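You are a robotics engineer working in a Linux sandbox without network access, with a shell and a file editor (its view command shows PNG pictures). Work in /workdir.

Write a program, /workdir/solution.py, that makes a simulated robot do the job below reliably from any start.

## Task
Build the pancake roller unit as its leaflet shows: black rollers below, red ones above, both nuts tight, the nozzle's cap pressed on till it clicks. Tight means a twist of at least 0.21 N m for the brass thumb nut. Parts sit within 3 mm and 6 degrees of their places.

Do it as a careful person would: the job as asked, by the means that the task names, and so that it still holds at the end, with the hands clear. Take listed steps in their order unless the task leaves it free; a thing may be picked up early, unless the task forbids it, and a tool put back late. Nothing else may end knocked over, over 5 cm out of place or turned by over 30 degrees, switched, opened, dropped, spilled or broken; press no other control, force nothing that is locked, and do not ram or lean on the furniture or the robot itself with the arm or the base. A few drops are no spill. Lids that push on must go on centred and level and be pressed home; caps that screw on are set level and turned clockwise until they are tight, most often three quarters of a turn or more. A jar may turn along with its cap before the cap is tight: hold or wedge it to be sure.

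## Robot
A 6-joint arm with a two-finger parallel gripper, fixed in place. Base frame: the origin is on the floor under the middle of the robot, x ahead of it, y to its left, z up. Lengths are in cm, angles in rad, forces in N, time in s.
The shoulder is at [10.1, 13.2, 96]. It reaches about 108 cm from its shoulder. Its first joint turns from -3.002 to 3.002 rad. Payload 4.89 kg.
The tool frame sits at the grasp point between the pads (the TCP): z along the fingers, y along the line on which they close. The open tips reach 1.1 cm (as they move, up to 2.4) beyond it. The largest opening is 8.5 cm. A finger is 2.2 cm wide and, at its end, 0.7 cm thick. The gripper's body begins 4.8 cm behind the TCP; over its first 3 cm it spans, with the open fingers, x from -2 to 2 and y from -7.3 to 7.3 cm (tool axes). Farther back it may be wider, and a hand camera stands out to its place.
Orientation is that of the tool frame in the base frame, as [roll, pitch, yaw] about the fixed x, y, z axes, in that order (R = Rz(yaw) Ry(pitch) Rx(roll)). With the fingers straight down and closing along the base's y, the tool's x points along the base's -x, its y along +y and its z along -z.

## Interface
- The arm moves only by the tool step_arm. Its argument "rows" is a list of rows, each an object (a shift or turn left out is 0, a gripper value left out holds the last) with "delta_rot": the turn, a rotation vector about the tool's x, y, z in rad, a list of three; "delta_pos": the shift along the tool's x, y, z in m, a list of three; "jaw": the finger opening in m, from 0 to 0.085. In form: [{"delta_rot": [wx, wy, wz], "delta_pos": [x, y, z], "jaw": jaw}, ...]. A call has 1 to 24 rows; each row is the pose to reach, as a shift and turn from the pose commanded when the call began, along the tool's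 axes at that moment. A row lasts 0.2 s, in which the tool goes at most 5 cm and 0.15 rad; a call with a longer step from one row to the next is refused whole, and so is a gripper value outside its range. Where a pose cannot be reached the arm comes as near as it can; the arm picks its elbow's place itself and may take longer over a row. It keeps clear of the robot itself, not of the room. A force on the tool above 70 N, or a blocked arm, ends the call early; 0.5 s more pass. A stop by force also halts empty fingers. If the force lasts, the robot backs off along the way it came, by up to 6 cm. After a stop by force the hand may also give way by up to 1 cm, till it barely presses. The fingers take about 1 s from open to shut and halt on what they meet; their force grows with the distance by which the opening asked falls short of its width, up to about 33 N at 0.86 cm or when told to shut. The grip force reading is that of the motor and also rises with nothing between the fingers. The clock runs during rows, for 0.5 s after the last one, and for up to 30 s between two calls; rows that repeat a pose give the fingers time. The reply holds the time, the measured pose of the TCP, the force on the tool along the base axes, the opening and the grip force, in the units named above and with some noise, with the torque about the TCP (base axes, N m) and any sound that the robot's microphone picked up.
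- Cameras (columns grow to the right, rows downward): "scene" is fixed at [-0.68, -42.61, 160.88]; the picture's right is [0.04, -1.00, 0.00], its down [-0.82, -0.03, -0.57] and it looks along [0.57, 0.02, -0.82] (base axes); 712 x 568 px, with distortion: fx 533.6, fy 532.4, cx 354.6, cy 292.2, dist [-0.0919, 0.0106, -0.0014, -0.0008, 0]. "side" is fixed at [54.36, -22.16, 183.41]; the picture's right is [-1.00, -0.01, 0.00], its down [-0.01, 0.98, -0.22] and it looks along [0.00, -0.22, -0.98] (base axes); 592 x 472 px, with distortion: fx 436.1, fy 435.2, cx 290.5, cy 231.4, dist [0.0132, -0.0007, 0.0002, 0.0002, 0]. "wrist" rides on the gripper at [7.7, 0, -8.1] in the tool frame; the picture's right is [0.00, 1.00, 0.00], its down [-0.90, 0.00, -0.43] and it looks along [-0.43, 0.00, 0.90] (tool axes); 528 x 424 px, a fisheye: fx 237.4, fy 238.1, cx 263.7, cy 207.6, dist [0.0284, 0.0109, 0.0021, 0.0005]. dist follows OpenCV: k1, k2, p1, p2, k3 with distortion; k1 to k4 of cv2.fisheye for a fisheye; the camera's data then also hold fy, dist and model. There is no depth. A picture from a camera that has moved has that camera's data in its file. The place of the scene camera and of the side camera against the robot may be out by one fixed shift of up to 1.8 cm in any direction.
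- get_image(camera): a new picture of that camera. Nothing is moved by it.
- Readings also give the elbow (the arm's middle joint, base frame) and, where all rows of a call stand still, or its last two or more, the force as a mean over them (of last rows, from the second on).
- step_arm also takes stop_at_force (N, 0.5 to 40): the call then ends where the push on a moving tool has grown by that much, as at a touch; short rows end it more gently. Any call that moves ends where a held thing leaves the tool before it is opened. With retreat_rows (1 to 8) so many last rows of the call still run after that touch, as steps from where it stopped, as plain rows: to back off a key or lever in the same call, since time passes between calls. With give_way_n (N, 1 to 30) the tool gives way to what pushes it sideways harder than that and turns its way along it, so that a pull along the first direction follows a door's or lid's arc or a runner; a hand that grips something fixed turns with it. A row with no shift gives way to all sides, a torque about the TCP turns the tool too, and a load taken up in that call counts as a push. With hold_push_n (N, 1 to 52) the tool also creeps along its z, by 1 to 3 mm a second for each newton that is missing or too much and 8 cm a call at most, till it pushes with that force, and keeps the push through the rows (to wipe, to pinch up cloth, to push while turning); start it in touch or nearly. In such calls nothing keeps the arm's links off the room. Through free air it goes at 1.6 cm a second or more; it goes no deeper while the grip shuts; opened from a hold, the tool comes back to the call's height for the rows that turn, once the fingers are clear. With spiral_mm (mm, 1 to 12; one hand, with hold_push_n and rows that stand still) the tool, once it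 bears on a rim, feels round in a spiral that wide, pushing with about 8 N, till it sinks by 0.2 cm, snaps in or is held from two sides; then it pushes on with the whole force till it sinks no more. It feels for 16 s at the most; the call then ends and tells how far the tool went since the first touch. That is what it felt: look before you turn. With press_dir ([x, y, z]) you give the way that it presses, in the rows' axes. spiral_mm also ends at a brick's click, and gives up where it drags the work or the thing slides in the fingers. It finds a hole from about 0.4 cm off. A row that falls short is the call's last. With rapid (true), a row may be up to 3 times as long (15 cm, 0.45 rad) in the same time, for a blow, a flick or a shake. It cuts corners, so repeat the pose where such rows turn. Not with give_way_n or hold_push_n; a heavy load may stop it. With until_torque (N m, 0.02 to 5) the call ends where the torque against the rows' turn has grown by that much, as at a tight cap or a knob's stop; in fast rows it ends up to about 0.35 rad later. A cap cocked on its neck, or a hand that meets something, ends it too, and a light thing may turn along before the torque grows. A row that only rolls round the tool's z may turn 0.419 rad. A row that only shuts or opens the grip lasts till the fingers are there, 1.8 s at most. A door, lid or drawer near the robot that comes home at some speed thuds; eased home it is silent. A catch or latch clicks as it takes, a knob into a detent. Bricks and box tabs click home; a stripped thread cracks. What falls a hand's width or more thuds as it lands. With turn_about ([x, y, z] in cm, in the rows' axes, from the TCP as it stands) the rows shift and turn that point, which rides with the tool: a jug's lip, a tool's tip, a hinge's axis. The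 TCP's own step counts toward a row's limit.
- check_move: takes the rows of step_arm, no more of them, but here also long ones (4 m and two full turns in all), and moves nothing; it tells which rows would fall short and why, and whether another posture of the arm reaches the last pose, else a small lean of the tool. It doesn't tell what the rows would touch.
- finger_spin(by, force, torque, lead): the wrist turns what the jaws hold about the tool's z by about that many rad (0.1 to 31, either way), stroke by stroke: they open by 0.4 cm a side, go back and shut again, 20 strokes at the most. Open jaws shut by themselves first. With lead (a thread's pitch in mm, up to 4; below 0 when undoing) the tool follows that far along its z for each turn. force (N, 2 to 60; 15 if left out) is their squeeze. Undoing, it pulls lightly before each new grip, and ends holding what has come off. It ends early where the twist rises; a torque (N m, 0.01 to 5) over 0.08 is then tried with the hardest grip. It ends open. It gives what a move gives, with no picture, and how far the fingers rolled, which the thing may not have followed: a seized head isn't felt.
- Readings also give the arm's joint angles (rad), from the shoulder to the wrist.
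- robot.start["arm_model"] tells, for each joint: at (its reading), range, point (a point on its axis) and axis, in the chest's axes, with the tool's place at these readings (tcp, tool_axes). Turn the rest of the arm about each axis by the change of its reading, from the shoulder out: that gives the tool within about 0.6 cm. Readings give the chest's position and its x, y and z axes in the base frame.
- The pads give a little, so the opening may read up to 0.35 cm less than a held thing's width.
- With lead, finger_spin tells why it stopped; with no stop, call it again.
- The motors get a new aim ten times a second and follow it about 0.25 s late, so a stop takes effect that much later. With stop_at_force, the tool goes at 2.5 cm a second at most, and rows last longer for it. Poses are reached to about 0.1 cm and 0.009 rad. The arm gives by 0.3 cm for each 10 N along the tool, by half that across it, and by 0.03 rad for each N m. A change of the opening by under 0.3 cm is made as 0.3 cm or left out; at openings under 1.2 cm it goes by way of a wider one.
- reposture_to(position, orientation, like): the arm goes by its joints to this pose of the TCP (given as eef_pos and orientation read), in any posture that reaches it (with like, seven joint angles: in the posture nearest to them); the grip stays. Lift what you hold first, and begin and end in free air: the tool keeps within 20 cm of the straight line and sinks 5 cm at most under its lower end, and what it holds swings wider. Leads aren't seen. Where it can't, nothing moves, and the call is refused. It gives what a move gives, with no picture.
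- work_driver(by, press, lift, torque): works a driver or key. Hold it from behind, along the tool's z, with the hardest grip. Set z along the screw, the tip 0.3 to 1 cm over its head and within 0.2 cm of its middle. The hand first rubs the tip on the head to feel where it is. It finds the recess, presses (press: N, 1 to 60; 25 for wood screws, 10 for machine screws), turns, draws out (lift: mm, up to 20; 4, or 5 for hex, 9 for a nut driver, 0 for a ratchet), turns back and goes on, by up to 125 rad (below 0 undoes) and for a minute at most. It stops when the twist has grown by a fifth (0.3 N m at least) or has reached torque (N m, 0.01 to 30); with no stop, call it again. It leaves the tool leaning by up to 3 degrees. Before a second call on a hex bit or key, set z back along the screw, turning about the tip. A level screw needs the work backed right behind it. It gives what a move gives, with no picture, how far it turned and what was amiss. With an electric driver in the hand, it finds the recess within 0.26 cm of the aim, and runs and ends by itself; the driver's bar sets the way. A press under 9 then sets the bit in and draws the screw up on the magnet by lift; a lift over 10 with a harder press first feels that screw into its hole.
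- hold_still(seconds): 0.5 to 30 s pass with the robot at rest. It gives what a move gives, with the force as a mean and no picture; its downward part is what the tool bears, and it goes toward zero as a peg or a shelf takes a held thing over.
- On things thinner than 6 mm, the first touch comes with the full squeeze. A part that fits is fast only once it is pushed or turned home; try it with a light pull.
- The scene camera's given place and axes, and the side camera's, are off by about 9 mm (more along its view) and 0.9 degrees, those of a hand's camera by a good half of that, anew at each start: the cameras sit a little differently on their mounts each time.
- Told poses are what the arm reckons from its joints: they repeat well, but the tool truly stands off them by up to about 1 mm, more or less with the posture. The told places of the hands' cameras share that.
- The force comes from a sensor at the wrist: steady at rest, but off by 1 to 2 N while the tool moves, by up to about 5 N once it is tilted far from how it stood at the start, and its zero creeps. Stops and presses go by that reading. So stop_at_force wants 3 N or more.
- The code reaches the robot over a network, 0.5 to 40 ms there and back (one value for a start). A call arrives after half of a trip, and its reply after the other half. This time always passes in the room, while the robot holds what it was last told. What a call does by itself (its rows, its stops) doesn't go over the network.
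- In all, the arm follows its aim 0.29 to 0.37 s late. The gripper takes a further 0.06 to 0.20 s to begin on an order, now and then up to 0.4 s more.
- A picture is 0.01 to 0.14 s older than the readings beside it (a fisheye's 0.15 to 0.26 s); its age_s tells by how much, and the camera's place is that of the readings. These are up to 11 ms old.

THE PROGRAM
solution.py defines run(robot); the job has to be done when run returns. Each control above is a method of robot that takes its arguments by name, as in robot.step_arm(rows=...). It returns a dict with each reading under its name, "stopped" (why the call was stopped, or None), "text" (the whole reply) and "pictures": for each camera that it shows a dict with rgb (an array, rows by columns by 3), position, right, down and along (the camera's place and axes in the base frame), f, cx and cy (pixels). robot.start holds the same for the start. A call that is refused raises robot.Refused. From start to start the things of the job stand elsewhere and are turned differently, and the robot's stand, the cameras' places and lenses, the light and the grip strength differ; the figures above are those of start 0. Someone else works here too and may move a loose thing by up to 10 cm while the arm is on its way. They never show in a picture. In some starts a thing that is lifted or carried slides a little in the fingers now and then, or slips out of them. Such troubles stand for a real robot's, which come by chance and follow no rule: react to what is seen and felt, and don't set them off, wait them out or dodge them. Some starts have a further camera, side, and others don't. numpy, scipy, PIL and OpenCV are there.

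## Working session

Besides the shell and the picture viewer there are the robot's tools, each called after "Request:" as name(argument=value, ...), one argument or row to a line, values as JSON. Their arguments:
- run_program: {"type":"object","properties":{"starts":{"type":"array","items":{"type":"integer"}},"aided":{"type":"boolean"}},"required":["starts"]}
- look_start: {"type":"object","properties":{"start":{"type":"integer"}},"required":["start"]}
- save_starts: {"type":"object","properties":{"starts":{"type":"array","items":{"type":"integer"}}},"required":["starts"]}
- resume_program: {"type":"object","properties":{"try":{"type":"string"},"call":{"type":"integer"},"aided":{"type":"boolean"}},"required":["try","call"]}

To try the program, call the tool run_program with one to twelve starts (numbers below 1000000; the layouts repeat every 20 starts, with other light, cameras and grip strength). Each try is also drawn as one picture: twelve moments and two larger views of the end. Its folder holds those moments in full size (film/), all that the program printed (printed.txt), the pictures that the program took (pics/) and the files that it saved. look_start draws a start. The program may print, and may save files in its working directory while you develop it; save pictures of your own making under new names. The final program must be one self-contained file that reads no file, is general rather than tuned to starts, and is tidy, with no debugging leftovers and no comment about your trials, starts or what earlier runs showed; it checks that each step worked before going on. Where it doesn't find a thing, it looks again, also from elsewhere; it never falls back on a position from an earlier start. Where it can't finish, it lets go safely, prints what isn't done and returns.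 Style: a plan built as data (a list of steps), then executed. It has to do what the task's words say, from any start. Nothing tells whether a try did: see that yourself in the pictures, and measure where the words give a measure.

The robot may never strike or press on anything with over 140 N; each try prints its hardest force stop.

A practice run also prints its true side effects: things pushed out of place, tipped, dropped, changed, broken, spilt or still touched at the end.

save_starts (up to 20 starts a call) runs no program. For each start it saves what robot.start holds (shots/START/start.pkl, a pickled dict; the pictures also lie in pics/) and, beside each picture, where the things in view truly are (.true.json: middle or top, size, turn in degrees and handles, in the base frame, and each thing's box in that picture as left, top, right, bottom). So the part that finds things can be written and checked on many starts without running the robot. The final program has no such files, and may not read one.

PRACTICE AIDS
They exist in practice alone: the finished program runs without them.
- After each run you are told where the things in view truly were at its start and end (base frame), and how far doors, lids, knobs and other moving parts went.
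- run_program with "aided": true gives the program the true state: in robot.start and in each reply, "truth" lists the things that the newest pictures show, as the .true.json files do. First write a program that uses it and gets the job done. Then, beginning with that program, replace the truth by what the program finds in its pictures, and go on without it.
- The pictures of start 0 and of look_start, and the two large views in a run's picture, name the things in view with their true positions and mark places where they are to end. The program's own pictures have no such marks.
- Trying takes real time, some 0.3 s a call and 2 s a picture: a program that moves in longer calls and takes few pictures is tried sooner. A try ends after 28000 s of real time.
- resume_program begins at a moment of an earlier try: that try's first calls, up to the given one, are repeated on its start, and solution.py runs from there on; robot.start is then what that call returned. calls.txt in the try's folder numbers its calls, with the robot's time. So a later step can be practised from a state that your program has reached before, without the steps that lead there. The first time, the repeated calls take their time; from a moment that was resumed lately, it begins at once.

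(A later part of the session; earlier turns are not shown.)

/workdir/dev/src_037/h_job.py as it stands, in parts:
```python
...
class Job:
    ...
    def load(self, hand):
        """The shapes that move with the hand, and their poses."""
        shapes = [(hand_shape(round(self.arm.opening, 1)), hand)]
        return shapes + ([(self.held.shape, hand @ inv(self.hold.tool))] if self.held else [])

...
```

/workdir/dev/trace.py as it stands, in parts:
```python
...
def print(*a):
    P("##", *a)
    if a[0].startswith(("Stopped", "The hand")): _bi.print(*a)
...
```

Request:
run_program(
  starts=[84,85,86,87,88,89,90,91,92,93,94,95],
)

```text
start 84: the program ran to its end; ended at 1098 s after 365 calls; force stops 0; side effects: none; picture: runs/038_start84/film.png
truly, at the start (base frame, cm): roller frame middle [68.8, -39.9, 80.6], turned -136.0 degrees; crumb pan middle [78.0, -14.7, 74.9], turned 39.0 degrees; black roller middle [96.6, -18.8, 76.5], turned -133.0 degrees; black roller middle [88.2, -27.9, 76.5], turned -133.0 degrees; red roller middle [84.0, -32.5, 76.5], turned -133.0 degrees; red roller middle [92.4, -23.4, 76.5], turned -133.0 degrees; blue spacer middle [39.8, -54.3, 75.6], turned -165.0 degrees; blue spacer middle [44.0, -63.9, 75.6], turned 53.0 degrees; blue spacer middle [50.2, -61.1, 75.6], turned -8.0 degrees; blue spacer middle [45.0, -71.1, 75.6], turned 78.0 degrees; yellow wiper middle [40.4, -40.9, 75.3], turned -44.0 degrees; keeper bar middle [55.0, -62.3, 74.5], turned -132.0 degrees; keeper bar middle [58.4, -78.6, 74.5], turned 132.0 degrees; white bridge middle [51.0, -52.2, 74.5], turned -38.0 degrees; batter nozzle middle [44.9, -46.5, 76.4], turned 98.0 degrees; brass thumb nut middle [60.9, -23.8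, 74.8], turned -61.0 degrees
truly, at the end (base frame, cm): roller frame middle [68.8, -40.0, 80.6], turned -136.0 degrees; crumb pan middle [68.8, -40.0, 75.9], turned 44.0 degrees; black roller middle [65.4, -43.3, 79.0], turned -136.0 degrees; black roller middle [72.3, -36.7, 79.0], turned -136.0 degrees; red roller middle [72.4, -36.6, 83.2], turned -136.0 degrees; red roller middle [65.3, -43.3, 83.2], turned -136.0 degrees; blue spacer middle [68.0, -32.2, 81.1], turned -136.0 degrees; blue spacer middle [76.6, -41.2, 81.1], turned -137.0 degrees; blue spacer middle [61.1, -38.8, 81.1], turned -136.0 degrees; blue spacer middle [69.6, -47.8, 81.1], turned -137.0 degrees; yellow wiper middle [63.5, -45.1, 82.3], turned 44.0 degrees; keeper bar middle [64.5, -35.6, 84.3], turned 44.0 degrees; keeper bar middle [73.1, -44.5, 84.3], turned -136.0 degrees; white bridge middle [68.8, -39.9, 85.3], turned 44.0 degrees; batter nozzle middle [68.8, -40.0, 86.0], turned 112.0 degrees; brass thumb nut middle [64.5, -35.5, 86.6], turned -81.0 degrees
spacer: it was not where it had been seen

start 85: the program ran to its end; ended at 1103 s after 355 calls; force stops 0; side effects: none; picture: runs/038_start85/film.png
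truly, at the start (base frame, cm): roller frame middle [68.1, -40.9, 80.6], turned -135.0 degrees; crumb pan middle [77.1, -11.9, 74.9], turned -137.0 degrees; black roller middle [95.7, -17.7, 76.5], turned -127.0 degrees; black roller middle [88.2, -27.6, 76.5], turned -127.0 degrees; red roller middle [84.5, -32.6, 76.5], turned -127.0 degrees; red roller middle [92.0, -22.7, 76.5], turned -127.0 degrees; blue spacer middle [62.7, -25.7, 75.6], turned -125.0 degrees; blue spacer middle [44.2, -46.4, 75.6], turned -155.0 degrees; blue spacer middle [69.6, -54.2, 75.6], turned -52.0 degrees; blue spacer middle [50.9, -48.5, 75.6], turned 154.0 degrees; yellow wiper middle [72.1, -57.6, 75.3], turned -50.0 degrees; keeper bar middle [55.6, -70.1, 74.5], turned -129.0 degrees; keeper bar middle [53.1, -63.5, 74.5], turned -147.0 degrees; white bridge middle [40.0, -55.3, 74.5], turned 20.0 degrees; batter nozzle middle [45.8, -40.1, 76.4], turned -128.0 degrees; brass thumb nut middle [58.3, -29.2, 74.8], turned 76.0 degrees
truly, at the end (base frame, cm): roller frame middle [68.1, -41.0, 80.6], turned -135.0 degrees; crumb pan middle [68.1, -41.0, 75.9], turned -135.0 degrees; black roller middle [64.8, -44.3, 79.0], turned -134.0 degrees; black roller middle [71.5, -37.5, 79.0], turned -134.0 degrees; red roller middle [71.6, -37.5, 83.2], turned -135.0 degrees; red roller middle [64.8, -44.5, 83.2], turned -135.0 degrees; blue spacer middle [75.9, -41.9, 81.1], turned 45.0 degrees; blue spacer middle [67.1, -33.2, 81.1], turned -135.0 degrees; blue spacer middle [69.1, -48.7, 81.1], turned -135.0 degrees; blue spacer middle [60.3, -40.0, 81.1], turned 46.0 degrees; yellow wiper middle [63.0, -46.4, 82.3], turned 45.0 degrees; keeper bar middle [72.5, -45.3, 84.3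], turned 45.0 degrees; keeper bar middle [63.7, -36.7, 84.3], turned 45.0 degrees; white bridge middle [68.2, -41.0, 85.3], turned 45.0 degrees; batter nozzle middle [68.1, -41.0, 86.0], turned -114.0 degrees; brass thumb nut middle [63.7, -36.6, 86.6], turned 55.0 degrees
black roller: it sits badly

start 86: the program ran to its end; ended at 1164 s after 390 calls; force stops 0; side effects: none; picture: runs/038_start86/film.png
truly, at the start (base frame, cm): roller frame middle [67.8, -40.6, 80.6], turned -134.0 degrees; crumb pan middle [79.3, -11.7, 74.9], turned -128.0 degrees; black roller middle [98.0, -21.8, 76.5], turned -131.0 degrees; black roller middle [89.9, -31.2, 76.5], turned -131.0 degrees; red roller middle [85.8, -35.8, 76.5], turned -131.0 degrees; red roller middle [94.0, -26.5, 76.5], turned -131.0 degrees; blue spacer middle [53.8, -46.6, 75.6], turned -109.0 degrees; blue spacer middle [45.4, -42.6, 75.6], turned -81.0 degrees; blue spacer middle [37.1, -50.6, 75.6], turned -13.0 degrees; blue spacer middle [45.9, -74.2, 75.6], turned -132.0 degrees; yellow wiper middle [34.5, -60.8, 75.3], turned 37.0 degrees; keeper bar middle [53.6, -61.8, 74.5], turned -128.0 degrees; keeper bar middle [69.2, -78.7, 74.5], turned -54.0 degrees; white bridge middle [47.0, -56.9, 74.5], turned -27.0 degrees; batter nozzle middle [79.9, -48.2, 76.4], turned -89.0 degrees; brass thumb nut middle [58.4, -29.5, 74.8], turned 167.0 degrees
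truly, at the end (base frame, cm): roller frame middle [67.8, -40.7, 80.6], turned -134.0 degrees; crumb pan middle [67.8, -40.6, 75.9], turned -134.0 degrees; black roller middle [64.4, -44.1, 79.0], turned -134.0 degrees; black roller middle [71.1, -37.2, 79.0], turned -134.0 degrees; red roller middle [71.2, -37.2, 83.2], turned -134.0 degrees; red roller middle [64.4, -44.2, 83.2], turned -134.0 degrees; blue spacer middle [60.0, -39.8, 81.1], turned -134.0 degrees; blue spacer middle [66.7, -32.9, 81.1], turned 46.0 degrees; blue spacer middle [75.6, -41.6, 81.1], turned 46.0 degrees; blue spacer middle [68.9, -48.4, 81.1], turned -134.0 degrees; yellow wiper middle [62.6, -45.9, 82.3], turned -134.0 degrees; keeper bar middle [63.4, -36.3, 84.3], turned 46.0 degrees; keeper bar middle [72.2, -44.9, 84.3], turned -134.0 degrees; white bridge middle [67.8, -40.7, 85.3], turned 46.0 degrees; batter nozzle middle [67.9, -40.7, 86.0], turned -58.0 degrees; brass thumb nut middle [72.2, -45.0, 86.6], turned 149.0 degrees
spacer: it was not where it had been seen
wiper: it slipped out of the fingers

start 87: the program ran to its end; ended at 1372 s after 360 calls; force stops 0; side effects: none; picture: runs/038_start87/film.png
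truly, at the start (base frame, cm): roller frame middle [60.1, -39.9, 80.6], turned -140.0 degrees; crumb pan middle [69.2, -8.0, 74.9], turned -120.0 degrees; black roller middle [88.7, -15.8, 76.5], turned -128.0 degrees; black roller middle [81.0, -25.5, 76.5], turned -128.0 degrees; red roller middle [77.1, -30.4, 76.5], turned -128.0 degrees; red roller middle [84.8, -20.7, 76.5], turned -128.0 degrees; blue spacer middle [42.9, -59.4, 75.6], turned 56.0 degrees; blue spacer middle [59.4, -22.7, 75.6], turned 79.0 degrees; blue spacer middle [38.9, -39.7, 75.6], turned -90.0 degrees; blue spacer middle [26.2, -44.6, 75.6], turned 57.0 degrees; yellow wiper middle [23.2, -53.0, 75.3], turned -147.0 degrees; keeper bar middle [49.4, -73.7, 74.5], turned 32.0 degrees; keeper bar middle [47.7, -64.7, 74.5], turned -135.0 degrees; white bridge middle [38.9, -54.4, 74.5], turned -45.0 degrees; batter nozzle middle [49.1, -53.0, 76.4], turned 126.0 degrees; brass thumb nut middle [46.6, -26.9, 74.8], turned 132.0 degrees
truly, at the end (base frame, cm): roller frame middle [60.1, -39.9, 80.6], turned -140.0 degrees; crumb pan middle [60.1, -39.9, 75.9], turned -140.0 degrees; black roller middle [56.5, -43.0, 79.0], turned -140.0 degrees; black roller middle [63.8, -36.9, 79.0], turned -140.0 degrees; red roller middle [63.9, -36.8, 83.2], turned -140.0 degrees; red roller middle [56.4, -43.1, 83.2], turned -140.0 degrees; blue spacer middle [60.5, -47.7, 81.1], turned 41.0 degrees; blue spacer middle [52.5, -38.2, 81.1], turned 40.0 degrees; blue spacer middle [67.8, -41.6, 81.1], turned 40.0 degrees; blue spacer middle [59.8, -32.0, 81.1], turned -140.0 degrees; yellow wiper middle [54.4, -44.7, 82.3], turned -140.0 degrees; keeper bar middle [64.2, -44.6, 84.3], turned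 -140.0 degrees; keeper bar middle [56.3, -35.2, 84.3], turned 40.0 degrees; white bridge middle [60.2, -40.0, 85.3], turned 40.0 degrees; batter nozzle middle [60.3, -39.9, 86.0], turned 135.0 degrees; brass thumb nut middle [56.2, -35.2, 86.6], turned 126.0 degrees
keeper bar: the fingers met something on the way down

start 88: the program ran to its end; ended at 1090 s after 350 calls; force stops 0; side effects: none; picture: runs/038_start88/film.png
truly, at the start (base frame, cm): roller frame middle [70.8, -46.7, 80.6], turned 31.0 degrees; crumb pan middle [82.2, -10.6, 74.9], turned -139.0 degrees; black roller middle [97.5, -21.7, 76.5], turned -145.0 degrees; black roller middle [87.3, -28.8, 76.5], turned -145.0 degrees; red roller middle [82.2, -32.3, 76.5], turned -145.0 degrees; red roller middle [92.4, -25.3, 76.5], turned -145.0 degrees; blue spacer middle [67.3, -28.0, 75.6], turned -29.0 degrees; blue spacer middle [53.6, -30.0, 75.6], turned -17.0 degrees; blue spacer middle [41.1, -65.8, 75.6], turned 167.0 degrees; blue spacer middle [32.3, -50.1, 75.6], turned -18.0 degrees; yellow wiper middle [41.8, -55.9, 75.3], turned -23.0 degrees; keeper bar middle [51.8, -66.8, 74.5], turned -133.0 degrees; keeper bar middle [57.3, -70.7, 74.5], turned -123.0 degrees; white bridge middle [51.1, -59.7, 74.5], turned -42.0 degrees; batter nozzle middle [46.7, -45.6, 76.4], turned -19.0 degrees; brass thumb nut middle [63.1, -33.9, 74.8], turned -169.0 degrees
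truly, at the end (base frame, cm): roller frame middle [70.8, -46.7, 80.6], turned 31.0 degrees; crumb pan middle [70.8, -46.7, 75.9], turned -149.0 degrees; black roller middle [74.9, -44.2, 79.0], turned -148.0 degrees; black roller middle [66.7, -49.2, 79.0], turned -149.0 degrees; red roller middle [66.8, -49.2, 83.2], turned -149.0 degrees; red roller middle [75.0, -44.2, 83.2], turned -149.0 degrees; blue spacer middle [78.1, -49.5, 81.1], turned 31.0 degrees; blue spacer middle [69.9, -54.4, 81.1], turned 31.0 degrees; blue spacer middle [71.7, -38.9, 81.1], turned -149.0 degrees; yellow wiper middle [77.2, -42.9, 82.3], turned 31.0 degrees; keeper bar middle [74.0, -52.0, 84.3], turned 32.0 degrees; keeper bar middle [67.7, -41.4, 84.3], turned 31.0 degrees; white bridge middle [70.9, -46.7, 85.3], turned 31.0 degrees; batter nozzle middle [70.9, -46.8, 86.0], turned -18.0 degrees; brass thumb nut middle [67.6, -41.4, 86.6], turned -111.0 degrees; brass thumb nut middle [74.0, -52.0, 86.6], turned -24.0 degrees
thumb nut: it was not where it had been seen

start 89: the program ran to its end; ended at 1198 s after 403 calls; force stops 0; side effects: none; picture: runs/038_start89/film.png
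truly, at the start (base frame, cm): roller frame middle [70.6, -43.8, 80.6], turned 49.0 degrees; crumb pan middle [79.7, -13.4, 74.9], turned -138.0 degrees; black roller middle [100.5, -22.0, 76.5], turned -146.0 degrees; black roller middle [90.1, -28.8, 76.5], turned -146.0 degrees; red roller middle [84.9, -32.2, 76.5], turned -146.0 degrees; red roller middle [95.3, -25.4, 76.5], turned -146.0 degrees; blue spacer middle [56.0, -41.7, 75.6], turned 34.0 degrees; blue spacer middle [38.3, -61.5, 75.6], turned -63.0 degrees; blue spacer middle [32.1, -57.2, 75.6], turned 28.0 degrees; blue spacer middle [43.7, -40.9, 75.6], turned -58.0 degrees; yellow wiper middle [43.8, -53.2, 75.3], turned -20.0 degrees; keeper bar middle [52.9, -64.0, 74.5], turned -135.0 degrees; keeper bar middle [60.0, -70.7, 74.5], turned -137.0 degrees; white bridge middle [52.7, -56.1, 74.5], turned -46.0 degrees; batter nozzle middle [34.0, -48.3, 76.4], turned 133.0 degrees; brass thumb nut middle [66.3, -26.7, 74.8], turned 107.0 degrees
truly, at the end (base frame, cm): roller frame middle [70.6, -43.8, 80.6], turned 49.0 degrees; crumb pan middle [70.6, -43.8, 75.9], turned -131.0 degrees; black roller middle [73.7, -40.2, 79.0], turned -131.0 degrees; black roller middle [67.5, -47.4, 79.0], turned -131.0 degrees; red roller middle [67.4, -47.5, 83.2], turned -131.0 degrees; red roller middle [73.8, -40.1, 83.2], turned -131.0 degrees; blue spacer middle [69.0, -36.1, 81.1], turned 49.0 degrees; blue spacer middle [78.4, -44.2, 81.1], turned 49.0 degrees; blue spacer middle [62.8, -43.4, 81.1], turned 49.0 degrees; blue spacer middle [72.1, -51.5, 81.1], turned -131.0 degrees; yellow wiper middle [75.4, -38.1, 82.3], turned 50.0 degrees; keeper bar middle [75.2, -47.8, 84.3], turned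 -131.0 degrees; keeper bar middle [65.9, -39.8, 84.3], turned -131.0 degrees; white bridge middle [70.5, -43.9, 85.3], turned -130.0 degrees; batter nozzle middle [70.5, -44.0, 86.0], turned 167.0 degrees; brass thumb nut middle [65.9, -39.7, 86.6], turned 57.0 degrees
black roller: it slipped out of the fingers
spacer: it slipped out of the fingers
red roller: it was not where it had been seen

start 90: the program ran to its end; ended at 1120 s after 340 calls; force stops 0; side effects: none; picture: runs/038_start90/film.png
truly, at the start (base frame, cm): roller frame middle [67.7, -55.2, 80.6], turned 142.0 degrees; crumb pan middle [77.6, -24.8, 74.9], turned 35.0 degrees; black roller middle [93.3, -34.8, 76.5], turned -139.0 degrees; black roller middle [83.9, -42.9, 76.5], turned -139.0 degrees; red roller middle [79.3, -47.0, 76.5], turned -139.0 degrees; red roller middle [88.6, -38.8, 76.5], turned -139.0 degrees; blue spacer middle [59.9, -32.9, 75.6], turned -61.0 degrees; blue spacer middle [52.2, -63.4, 75.6], turned 166.0 degrees; blue spacer middle [45.4, -65.6, 75.6], turned 47.0 degrees; blue spacer middle [48.4, -59.1, 75.6], turned 47.0 degrees; yellow wiper middle [33.0, -66.0, 75.3], turned 135.0 degrees; keeper bar middle [50.5, -75.8, 74.5], turned -130.0 degrees; keeper bar middle [58.6, -75.4, 74.5], turned -133.0 degrees; white bridge middle [39.1, -73.9, 74.5], turned -48.0 degrees; batter nozzle middle [34.8, -56.1, 76.4], turned -122.0 degrees; brass thumb nut middle [69.6, -39.4, 74.8], turned 89.0 degrees
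truly, at the end (base frame, cm): roller frame middle [67.7, -55.2, 80.6], turned 142.0 degrees; crumb pan middle [67.6, -55.3, 75.9], turned -38.0 degrees; black roller middle [63.9, -52.2, 79.0], turned 142.0 degrees; black roller middle [71.5, -58.2, 79.0], turned 142.0 degrees; red roller middle [71.4, -58.1, 83.2], turned 142.0 degrees; red roller middle [64.0, -52.2, 83.2], turned 142.0 degrees; blue spacer middle [75.2, -53.3, 81.1], turned -38.0 degrees; blue spacer middle [60.1, -57.1, 81.1], turned 142.0 degrees; blue spacer middle [67.7, -47.4, 81.1], turned 142.0 degrees; blue spacer middle [67.6, -63.0, 81.1], turned -38.0 degrees; yellow wiper middle [61.8, -50.6, 82.3], turned 142.0 degrees; keeper bar middle [71.5, -50.3, 84.3], turned -38.0 degrees; keeper bar middle [63.9, -60.0, 84.3], turned -38.0 degrees; white bridge middle [67.6, -55.1, 85.3], turned -38.0 degrees; batter nozzle middle [67.7, -55.2, 86.0], turned -101.0 degrees; brass thumb nut middle [63.9, -60.1, 86.6], turned 95.0 degrees

start 91: the program ran to its end; ended at 1306 s after 425 calls; force stops 0; side effects: none; picture: runs/038_start91/film.png
truly, at the start (base frame, cm): roller frame middle [63.0, -42.8, 80.6], turned -141.0 degrees; crumb pan middle [72.0, -13.6, 74.9], turned -139.0 degrees; black roller middle [91.2, -17.5, 76.5], turned -135.0 degrees; black roller middle [82.4, -26.2, 76.5], turned -135.0 degrees; red roller middle [78.0, -30.6, 76.5], turned -135.0 degrees; red roller middle [86.8, -21.9, 76.5], turned -135.0 degrees; blue spacer middle [38.4, -42.9, 75.6], turned -53.0 degrees; blue spacer middle [57.6, -58.7, 75.6], turned -26.0 degrees; blue spacer middle [51.7, -52.1, 75.6], turned -41.0 degrees; blue spacer middle [24.6,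 -59.5, 75.6], turned -70.0 degrees; yellow wiper middle [32.9, -53.7, 75.3], turned -46.0 degrees; keeper bar middle [44.5, -66.3, 74.5], turned 35.0 degrees; keeper bar middle [49.8, -70.2, 74.5], turned -138.0 degrees; white bridge middle [40.1, -58.2, 74.5], turned -56.0 degrees; batter nozzle middle [64.0, -59.5, 76.4], turned 19.0 degrees; brass thumb nut middle [61.0, -23.5, 74.8], turned 30.0 degrees
truly, at the end (base frame, cm): roller frame middle [63.0, -42.8, 80.6], turned -141.0 degrees; crumb pan middle [63.0, -42.7, 75.9], turned -141.0 degrees; black roller middle [59.4, -45.8, 79.0], turned -141.0 degrees; black roller middle [66.8, -39.8, 79.0], turned -141.0 degrees; red roller middle [66.8, -39.7, 83.2], turned -141.0 degrees; red roller middle [59.3, -45.9, 83.2], turned -141.0 degrees; blue spacer middle [62.9, -34.9, 81.1], turned 39.0 degrees; blue spacer middle [55.4, -41.0, 81.1], turned 38.0 degrees; blue spacer middle [63.1, -50.6, 81.1], turned 39.0 degrees; blue spacer middle [70.7, -44.6, 81.1], turned 39.0 degrees; yellow wiper middle [57.3, -47.5, 82.3], turned 39.0 degrees; keeper bar middle [59.2, -38.0, 84.3], turned -141.0 degrees; keeper bar middle [66.9, -47.5, 84.3], turned 39.0 degrees; white bridge middle [63.0, -42.8, 85.3], turned 39.0 degrees; batter nozzle middle [63.0, -42.9, 86.0], turned 28.0 degrees; brass thumb nut middle [66.9, -47.6, 86.6], turned -13.0 degrees
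spacer: the fingers did not close on it
spacer: it slipped out of the fingers
keeper bar: it slipped out of the fingers

start 92: the program ran to its end; ended at 1998 s after 743 calls; force stops 0; side effects: ru spacer0 on the floor; picture: runs/038_start92/film.png
truly, at the start (base frame, cm): roller frame middle [68.2, -41.4, 80.6], turned -135.0 degrees; crumb pan middle [75.5, -17.3, 74.9], turned -129.0 degrees; black roller middle [97.2, -21.0, 76.5], turned -128.0 degrees; black roller middle [89.6, -30.8, 76.5], turned -128.0 degrees; red roller middle [85.7, -35.6, 76.5], turned -128.0 degrees; red roller middle [93.4, -25.9, 76.5], turned -128.0 degrees; blue spacer middle [60.3, -22.6, 75.6], turned 82.0 degrees; blue spacer middle [48.9, -55.8, 75.6], turned 148.0 degrees; blue spacer middle [53.7, -53.6, 75.6], turned 37.0 degrees; blue spacer middle [37.8, -53.7, 75.6], turned 59.0 degrees; yellow wiper middle [43.3, -45.3, 75.3], turned -61.0 degrees; keeper bar middle [52.6, -67.2, 74.5], turned -128.0 degrees; keeper bar middle [61.7, -70.6, 74.5], turned -129.0 degrees; white bridge middle [37.3, -63.5, 74.5], turned 57.0 degrees; batter nozzle middle [58.1, -32.9, 76.4], turned 115.0 degrees; brass thumb nut middle [63.4, -57.0, 74.8], turned -111.0 degrees
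truly, at the end (base frame, cm): roller frame middle [68.2, -41.4, 80.6], turned -135.0 degrees; crumb pan middle [68.2, -41.4, 75.9], turned -135.0 degrees; black roller middle [64.9, -44.8, 79.0], turned -135.0 degrees; black roller middle [71.6, -38.0, 79.0], turned -135.0 degrees; red roller middle [85.7, -35.6, 76.5], turned -128.0 degrees; red roller middle [93.4, -25.9, 76.5], turned -128.0 degrees; blue spacer middle [92.9, 72.7, 0.9], turned -100.0 degrees; blue spacer middle [76.0, -42.4, 81.1], turned -135.0 degrees; blue spacer middle [60.5, -40.4, 81.1], turned 45.0 degrees; blue spacer middle [67.2, -33.6, 81.1], turned -135.0 degrees; yellow wiper middle [43.3, -45.3, 75.3], turned -61.0 degrees; keeper bar middle [52.6, -67.2, 74.5], turned -128.0 degrees; keeper bar middle [61.7, -70.6, 74.5], turned -129.0 degrees; white bridge middle [37.3, -63.5, 74.5], turned 57.0 degrees; batter nozzle middle [58.1, -32.9, 76.4], turned 115.0 degrees; brass thumb nut middle [63.4, -57.0, 74.8], turned -111.0 degrees
spacer: it slipped out of the fingers
spacer: it was not found
spacer: it was not found
spacer: it was not found
spacer: it was not found
spacer: it was not found
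spacer: it was not found
spacer: it was not found
spacer: it was not found
spacer: it was not found
spacer: it was not found
spacer: it was not found
spacer: it was not found
spacer: it was not found
spacer: it was not found
Stopped: the spacer could not be fitted. Not done: spacer, red roller, red roller, wiper, keeper bar, keeper bar, bridge, thumb nut, thumb nut, nozzle, cap

start 93: the program ran to its end; ended at 1223 s after 362 calls; force stops 0; side effects: none; picture: runs/038_start93/film.png
truly, at the start (base frame, cm): roller frame middle [59.1, -48.3, 80.6], turned -136.0 degrees; crumb pan middle [70.9, -18.8, 74.9], turned -127.0 degrees; black roller middle [90.3, -29.9, 76.5], turned -150.0 degrees; black roller middle [79.5, -36.1, 76.5], turned -150.0 degrees; red roller middle [74.1, -39.2, 76.5], turned -150.0 degrees; red roller middle [84.9, -33.0, 76.5], turned -150.0 degrees; blue spacer middle [47.1, -66.0, 75.6], turned -55.0 degrees; blue spacer middle [35.1, -53.5, 75.6], turned -42.0 degrees; blue spacer middle [47.8, -61.0, 75.6], turned -85.0 degrees; blue spacer middle [27.6, -67.4, 75.6], turned 153.0 degrees; yellow wiper middle [38.8, -58.2, 75.3], turned -42.0 degrees; keeper bar middle [46.9, -71.2, 74.5], turned -135.0 degrees; keeper bar middle [54.9, -84.1, 74.5], turned 88.0 degrees; white bridge middle [38.0, -67.1, 74.5], turned -39.0 degrees; batter nozzle middle [44.3, -40.4, 76.4], turned 138.0 degrees; brass thumb nut middle [52.4, -37.0, 74.8], turned -122.0 degrees
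truly, at the end (base frame, cm): roller frame middle [59.1, -48.3, 80.6], turned -136.0 degrees; crumb pan middle [59.1, -48.4, 75.9], turned -135.0 degrees; black roller middle [55.6, -51.7, 79.0], turned -135.0 degrees; black roller middle [62.5, -45.0, 79.0], turned -136.0 degrees; red roller middle [62.6, -44.9, 83.2], turned -136.0 degrees; red roller middle [55.7, -51.6, 83.2], turned -136.0 degrees; blue spacer middle [60.0, -56.1, 81.1], turned -136.0 degrees; blue spacer middle [58.1, -40.5, 81.1], turned -136.0 degrees; blue spacer middle [51.3, -47.3, 81.1], turned 45.0 degrees; blue spacer middle [66.8, -49.4, 81.1], turned 44.0 degrees; yellow wiper middle [53.8, -53.6, 82.3], turned 44.0 degrees; keeper bar middle [54.7, -43.8, 84.3], turned -136.0 degrees; keeper bar middle [63.3, -52.7, 84.3], turned 44.0 degrees; white bridge middle [59.1, -48.3, 85.3], turned 45.0 degrees; batter nozzle middle [59.0, -48.4, 86.0], turned 153.0 degrees; brass thumb nut middle [54.7, -43.9, 86.6], turned -153.0 degrees
red roller: it slipped out of the fingers
thumb nut: it was not where it had been seen

start 94: the program ran to its end; ended at 1041 s after 326 calls; force stops 0; side effects: none; picture: runs/038_start94/film.png
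truly, at the start (base frame, cm): roller frame middle [57.2, -51.0, 80.6], turned -128.0 degrees; crumb pan middle [65.5, -18.9, 74.9], turned -130.0 degrees; black roller middle [83.2, -23.6, 76.5], turned -132.0 degrees; black roller middle [74.9, -32.9, 76.5], turned -132.0 degrees; red roller middle [70.8, -37.5, 76.5], turned -132.0 degrees; red roller middle [79.0, -28.2, 76.5], turned -132.0 degrees; blue spacer middle [59.9, -67.7, 75.6], turned -67.0 degrees; blue spacer middle [51.6, -76.0, 75.6], turned -128.0 degrees; blue spacer middle [41.5, -58.5, 75.6], turned 80.0 degrees; blue spacer middle [22.4, -66.6, 75.6], turned 48.0 degrees; yellow wiper middle [24.8, -59.6, 75.3], turned -157.0 degrees; keeper bar middle [40.8, -71.7, 74.5], turned 45.0 degrees; keeper bar middle [44.4, -75.4, 74.5], turned -138.0 degrees; white bridge middle [34.2, -67.6, 74.5], turned 137.0 degrees; batter nozzle middle [64.0, -62.5, 76.4], turned 49.0 degrees; brass thumb nut middle [75.8, -51.8, 74.8], turned 93.0 degrees
truly, at the end (base frame, cm): roller frame middle [57.2, -51.0, 80.6], turned -128.0 degrees; crumb pan middle [57.3, -51.0, 75.9], turned -127.0 degrees; black roller middle [54.3, -54.7, 79.0], turned -128.0 degrees; black roller middle [60.2, -47.2, 79.0], turned -128.0 degrees; red roller middle [60.2, -47.2, 83.2], turned -127.0 degrees; red roller middle [54.3, -54.9, 83.2], turned -128.0 degrees; blue spacer middle [49.4, -51.0, 81.1], turned -128.0 degrees; blue spacer middle [59.2, -58.6, 81.1], turned -128.0 degrees; blue spacer middle [55.2, -43.4, 81.1], turned 53.0 degrees; blue spacer middle [65.1, -50.9, 81.1], turned 52.0 degrees; yellow wiper middle [52.6, -56.9, 82.3], turned -127.0 degrees; keeper bar middle [52.4, -47.2, 84.3],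 turned 52.0 degrees; keeper bar middle [62.1, -54.8, 84.3], turned -128.0 degrees; white bridge middle [57.2, -51.1, 85.3], turned -127.0 degrees; batter nozzle middle [57.1, -51.1, 86.0], turned 25.0 degrees; brass thumb nut middle [62.1, -54.8, 86.6], turned 83.0 degrees

start 95: the program ran to its end; ended at 2929 s after 927 calls; force stops 0; side effects: ru cap on the floor; picture: runs/038_start95/film.png
truly, at the start (base frame, cm): roller frame middle [61.4, -45.1, 80.6], turned 49.0 degrees; crumb pan middle [74.6, -10.4, 74.9], turned -139.0 degrees; black roller middle [86.8, -20.3, 76.5], turned -133.0 degrees; black roller middle [78.3, -29.3, 76.5], turned -133.0 degrees; red roller middle [74.0, -33.8, 76.5], turned -133.0 degrees; red roller middle [82.5, -24.8, 76.5], turned -133.0 degrees; blue spacer middle [58.4, -32.0, 75.6], turned -150.0 degrees; blue spacer middle [31.1, -64.0, 75.6], turned 116.0 degrees; blue spacer middle [24.1, -59.1, 75.6], turned -19.0 degrees; blue spacer middle [41.2, -64.5, 75.6], turned 54.0 degrees; yellow wiper middle [33.2, -50.4, 75.3], turned -67.0 degrees; keeper bar middle [46.9, -64.1, 74.5], turned -135.0 degrees; keeper bar middle [48.2, -71.6, 74.5], turned 60.0 degrees; white bridge middle [41.4, -57.8, 74.5], turned 138.0 degrees; batter nozzle middle [55.2, -21.8, 76.4], turned -39.0 degrees; brass thumb nut middle [40.4, -40.6, 74.8], turned 92.0 degrees
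truly, at the end (base frame, cm): roller frame middle [61.6, -45.1, 80.6], turned 49.0 degrees; crumb pan middle [61.5, -45.2, 75.9], turned -131.0 degrees; black roller middle [64.7, -41.4, 79.0], turned -131.0 degrees; black roller middle [58.5, -48.6, 79.0], turned -131.0 degrees; red roller middle [58.5, -48.8, 83.2], turned -131.0 degrees; red roller middle [64.8, -41.4, 83.2], turned -131.0 degrees; blue spacer middle [60.1, -37.3, 81.1], turned -131.0 degrees; blue spacer middle [53.8, -44.7, 81.1], turned 49.0 degrees; blue spacer middle [63.1, -52.8, 81.1], turned -131.0 degrees; blue spacer middle [69.4, -45.5, 81.1], turned 49.0 degrees; yellow wiper middle [66.4, -39.4, 82.3], turned 49.0 degrees; keeper bar middle [66.2, -49.1, 84.3], turned -131.0 degrees; keeper bar middle [56.9, -41.1, 84.3], turned 49.0 degrees; white bridge middle [61.5, -45.1, 85.3], turned -131.0 degrees; batter nozzle middle [61.5, -45.1, 86.0], turned -34.0 degrees; brass thumb nut middle [56.9, -41.0, 86.6], turned 5.0 degrees
keeper bar: it slipped out of the fingers
cap: it slipped out of the fingers
cap: the hand cannot get at it
cap: it was not found
cap: it was not found
cap: the fingers did not close on it
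cap: the hand cannot get at it
cap: it was not found
cap: the hand cannot get at it
cap: the hand cannot get at it
cap: the hand cannot get at it
cap: it was not found
cap: the hand cannot get at it
cap: the hand cannot get at it
cap: the fingers met something on the way down
Stopped: the cap could not be fitted. Not done: cap
```

```bash
cd /workdir; cp solution.py dev/final_038.py; ls runs/038_start92 runs/038_start92/pics | head -20; head -c 1500 runs/038_start92/calls.txt; echo; grep -n -i -E "thud|left the|slip|leav" runs/038_start9[25]/calls.txt | cut -c1-300 | head
```

```text
runs/038_start92:
calls.txt
film
film.png
pics
printed.txt
solution.py

runs/038_start92/pics:
000_scene.json
000_scene.png
000_side.json
000_side.png
000_wrist.json
000_wrist.png
002_wrist.json
002_wrist.png
005_wrist.json
005_wrist.png
007_wrist.json
1 4.7 s step_arm
2 4.7 s get_image
3 8.1 s step_arm
4 8.1 s get_image
5 11.4 s step_arm
6 11.4 s get_image
7 14.7 s step_arm
8 14.7 s get_image
9 17.8 s step_arm
10 17.8 s get_image
11 28.9 s step_arm
12 28.9 s get_image
13 32.1 s step_arm
14 32.1 s get_image
15 35.2 s step_arm
16 35.2 s get_image
17 38.4 s step_arm
18 38.4 s get_image
19 41.7 s step_arm
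20 41.7 s get_image
21 58.8 s step_arm
22 58.8 s get_image
23 62.0 s step_arm
24 62.0 s get_image
25 65.4 s step_arm
26 65.4 s get_image
27 68.4 s step_arm
28 68.4 s get_image
29 71.4 s step_arm
30 71.4 s get_image
31 75.6 s step_arm
32 75.6 s get_image
33 80.0 s step_arm
34 80.0 s get_image
35 84.4 s step_arm
36 84.4 s get_image
37 88.6 s step_arm
38 88.6 s get_image
39 97.9 s step_arm
40 102.5 s step_arm
41 107.2 s step_arm
42 108.9 s step_arm
43 140.3 s step_arm
44 145.6 s step_arm
45 145.6 s get_image
46 148.7 s step_arm
47 151.2 s step_arm
48 151.2 s get_image
49 155.8 s step_arm
50 158.3 s step_arm
51 158.3 s get_image
52 159.6 s step_arm
53 164.2 s step_arm
54 168.8 s step_arm
55 171.5 s step_arm
56 174.2 s step_arm
57 175.6 s step_arm
58 175.6 s get_image
59 177.7 s step_arm
60 182.1 s step_arm
61 182.1 s get_image
62 185.2 s step_arm
63 187.7 s step_arm
64 187.7 s get_image
65 192.4 s step_arm
66 194.9 s step_arm
67 194.9 s get_image
68 196.1 s step_arm
69 200.8 s step_arm
70 202.0 s step_arm
71 204.3 s step_arm
72 205.7 s step_arm
73 205.7 s get_image
74 207.8 s step_arm
75 212.1 s step_arm
76 212.1 s get_image
77 2
```

View /workdir/runs/038_start92/film.png

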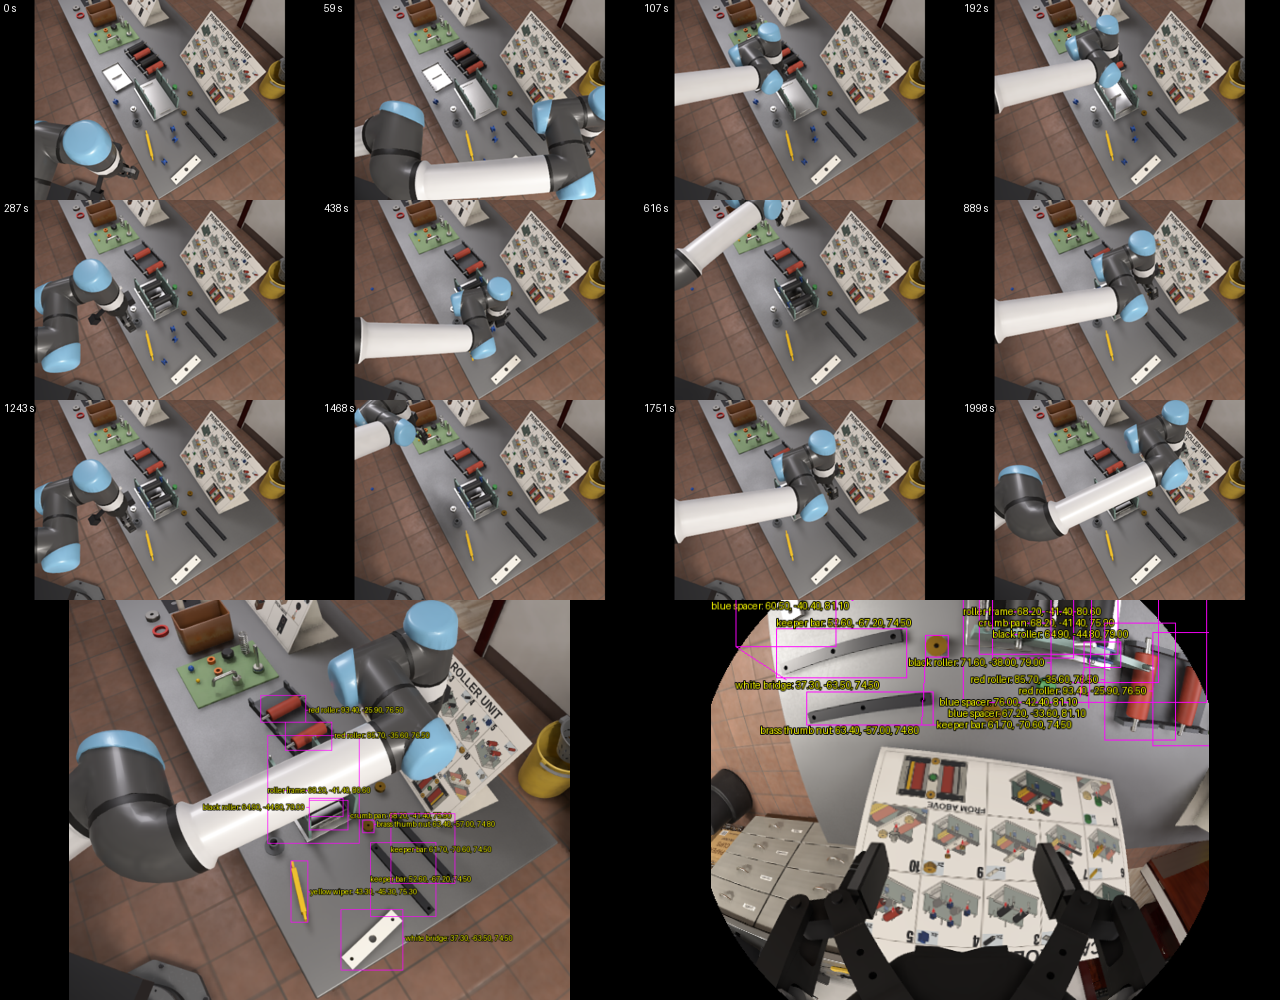

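```bash
cd /workdir; cat dev/slips.py; sed -n 95,135p runs/038_start92/calls.txt | tr '\n' ';'; echo; python3 - <<'E'
import json,glob
for f in sorted(glob.glob('/workdir/runs/038_start92/pics/*_wrist.json'))[25:60]:
    j=json.load(open(f)); print(f[-14:-11], [round(x,1) for x in j['position']], [round(x,2) for x in j['along']])
E
```

```text
import glob,re,collections
takes=collections.Counter(); slips=collections.Counter(); n=0; ns=0
for d in sorted(glob.glob('/workdir/runs/0[23]*_start*')):
    try: L=open(d+'/log.txt').read().splitlines()
    except: continue
    if not any(l.startswith('STEP 0') for l in L) or int(d.split('start')[1])<40: continue
    n+=1; t=collections.Counter(); s=collections.Counter(); k=None; rows=[]
    for i,l in enumerate(L):
        m=re.search(r'plan_hold t=(\d+) #\d+ ([a-z ]+?) \[',l)
        if m: k=m[2]; t[k]+=1
        m=re.search(r'open=([\d.]+) g=([\d.]+)',l)
        if m: g=m[2]
        if 'slipped out' in l: s[k]+=1; rows.append((k,g,re.sub(r'\s+',' ',L[i-1])[-70:]))
    if s:
        ns+=1; takes+=t; slips+=s
        print(d[-11:],sum(t.values()),sum(s.values()))
        for r in rows: print('    ',r)
print(n,ns); print({k:(slips[k],takes[k]) for k in takes})
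95 250.3 s get_image;96 255.1 s step_arm;97 258.5 s step_arm;98 258.5 s get_image;99 261.2 s step_arm;100 261.2 s get_image;101 263.9 s step_arm;102 263.9 s get_image;103 266.6 s step_arm;104 266.6 s get_image;105 287.1 s step_arm;106 287.1 s get_image;107 291.6 s step_arm;108 291.6 s get_image;109 294.8 s step_arm;110 294.8 s get_image;111 298.0 s step_arm;112 298.0 s get_image;113 301.1 s step_arm;114 301.1 s get_image;115 304.3 s step_arm;116 304.3 s get_image;117 307.5 s step_arm;118 307.5 s get_image;119 310.7 s step_arm;120 310.7 s get_image;121 313.9 s step_arm;122 313.9 s get_image;123 316.9 s step_arm;124 316.9 s get_image;125 320.1 s step_arm;126 320.1 s get_image;127 322.3 s step_arm;128 322.3 s get_image;129 325.2 s step_arm;130 325.2 s get_image;131 328.2 s step_arm;132 328.2 s get_image;133 331.2 s step_arm;134 331.2 s get_image;135 334.2 s step_arm;
081 [83.4, -26.0, 86.1] [0.33, -0.27, -0.9]
085 [66.0, -32.5, 94.5] [0.3, -0.3, -0.9]
092 [66.0, -32.5, 95.1] [0.3, -0.3, -0.9]
095 [89.7, -15.3, 89.0] [0.43, -0.35, -0.83]
099 [90.0, -15.3, 85.0] [0.43, -0.35, -0.83]
104 [58.2, -38.3, 93.5] [0.4, -0.39, -0.83]
110 [58.3, -38.0, 93.9] [0.4, -0.41, -0.82]
114 [61.1, -14.9, 90.2] [-0.06, -0.42, -0.9]
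117 [61.2, -14.9, 86.2] [-0.06, -0.42, -0.9]
121 [52.5, -30.4, 101.1] [0.48, -0.31, -0.82]
123 [58.5, -18.3, 101.1] [0.54, -0.18, -0.82]
125 [69.3, -23.5, 101.1] [0.54, -0.2, -0.82]
127 [63.3, -35.7, 101.1] [0.49, -0.3, -0.82]
130 [37.7, -31.4, 105.6] [0.41, -0.4, -0.82]
132 [67.9, -9.7, 105.5] [0.57, -0.09, -0.82]
134 [62.5, -27.1, 105.7] [0.52, -0.25, -0.82]
136 [52.8, -41.6, 105.6] [0.43, -0.38, -0.82]
138 [38.9, -53.3, 105.6] [0.3, -0.49, -0.82]
141 [21.0, -60.8, 105.6] [0.14, -0.56, -0.82]
143 [37.6, -74.2, 105.7] [0.23, -0.53, -0.82]
145 [54.6, -64.5, 105.7] [0.35, -0.46, -0.82]
147 [68.0, -51.6, 105.6] [0.44, -0.37, -0.82]
149 [77.7, -37.2, 105.6] [0.51, -0.26, -0.82]
151 [84.2, -19.7, 105.6] [0.56, -0.15, -0.82]
154 [85.2, -24.8, 105.6] [0.55, -0.16, -0.82]
156 [79.0, -39.5, 105.7] [0.51, -0.27, -0.82]
158 [70.7, -52.1, 105.6] [0.45, -0.36, -0.82]
160 [59.5, -63.4, 105.6] [0.37, -0.44, -0.82]
162 [45.6, -72.8, 105.6] [0.28, -0.51, -0.82]
165 [41.8, -46.9, 90.2] [-0.23, -0.37, -0.9]
168 [41.8, -46.9, 86.2] [-0.23, -0.37, -0.9]
172 [61.8, -39.1, 96.7] [0.31, 0.31, -0.9]
178 [61.8, -39.2, 98.2] [0.3, 0.31, -0.9]
181 [41.0, -50.8, 89.1] [0.47, -0.3, -0.83]
184 [41.1, -50.9, 85.1] [0.47, -0.3, -0.83]
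```

```bash
cd /workdir; python3 - <<'E'
import json,glob
for f in sorted(glob.glob('/workdir/runs/038_start95/pics/*_wrist.json')):
    n=int(f[-14:-11])
    if 335<n<420:
        j=json.load(open(f)); print(n, [round(x,1) for x in j['position']], [round(x,2) for x in j['along']])
E
```

```text
336 [43.2, -17.8, 89.0] [0.3, -0.31, -0.9]
339 [43.4, -17.8, 85.0] [0.3, -0.31, -0.9]
342 [60.1, -44.1, 98.4] [0.34, -0.29, -0.89]
349 [59.9, -44.0, 101.5] [0.35, -0.3, -0.89]
353 [60.6, -43.8, 99.9] [0.3, -0.3, -0.9]
364 [62.1, -42.6, 101.5] [0.22, -0.37, -0.9]
367 [36.4, -33.9, 89.0] [0.21, -0.37, -0.9]
370 [36.4, -33.9, 85.0] [0.21, -0.37, -0.9]
374 [61.8, -35.1, 98.8] [-0.28, -0.33, -0.9]
379 [61.4, -35.5, 102.3] [-0.26, -0.29, -0.92]
383 [58.7, -33.6, 99.9] [-0.11, -0.41, -0.9]
394 [54.1, -33.8, 101.3] [0.14, -0.41, -0.9]
396 [49.6, -16.2, 90.7] [0.3, -0.31, -0.9]
399 [49.6, -16.3, 86.8] [0.3, -0.31, -0.9]
403 [55.5, -40.1, 99.2] [0.32, -0.28, -0.9]
408 [55.5, -40.2, 101.6] [0.33, -0.28, -0.9]
410 [41.9, -37.9, 89.0] [0.11, -0.42, -0.9]
413 [41.9, -38.0, 85.0] [0.11, -0.42, -0.9]
416 [36.6, -42.9, 101.2] [0.33, -0.47, -0.82]
418 [46.5, -33.9, 101.2] [0.44, -0.37, -0.82]
```

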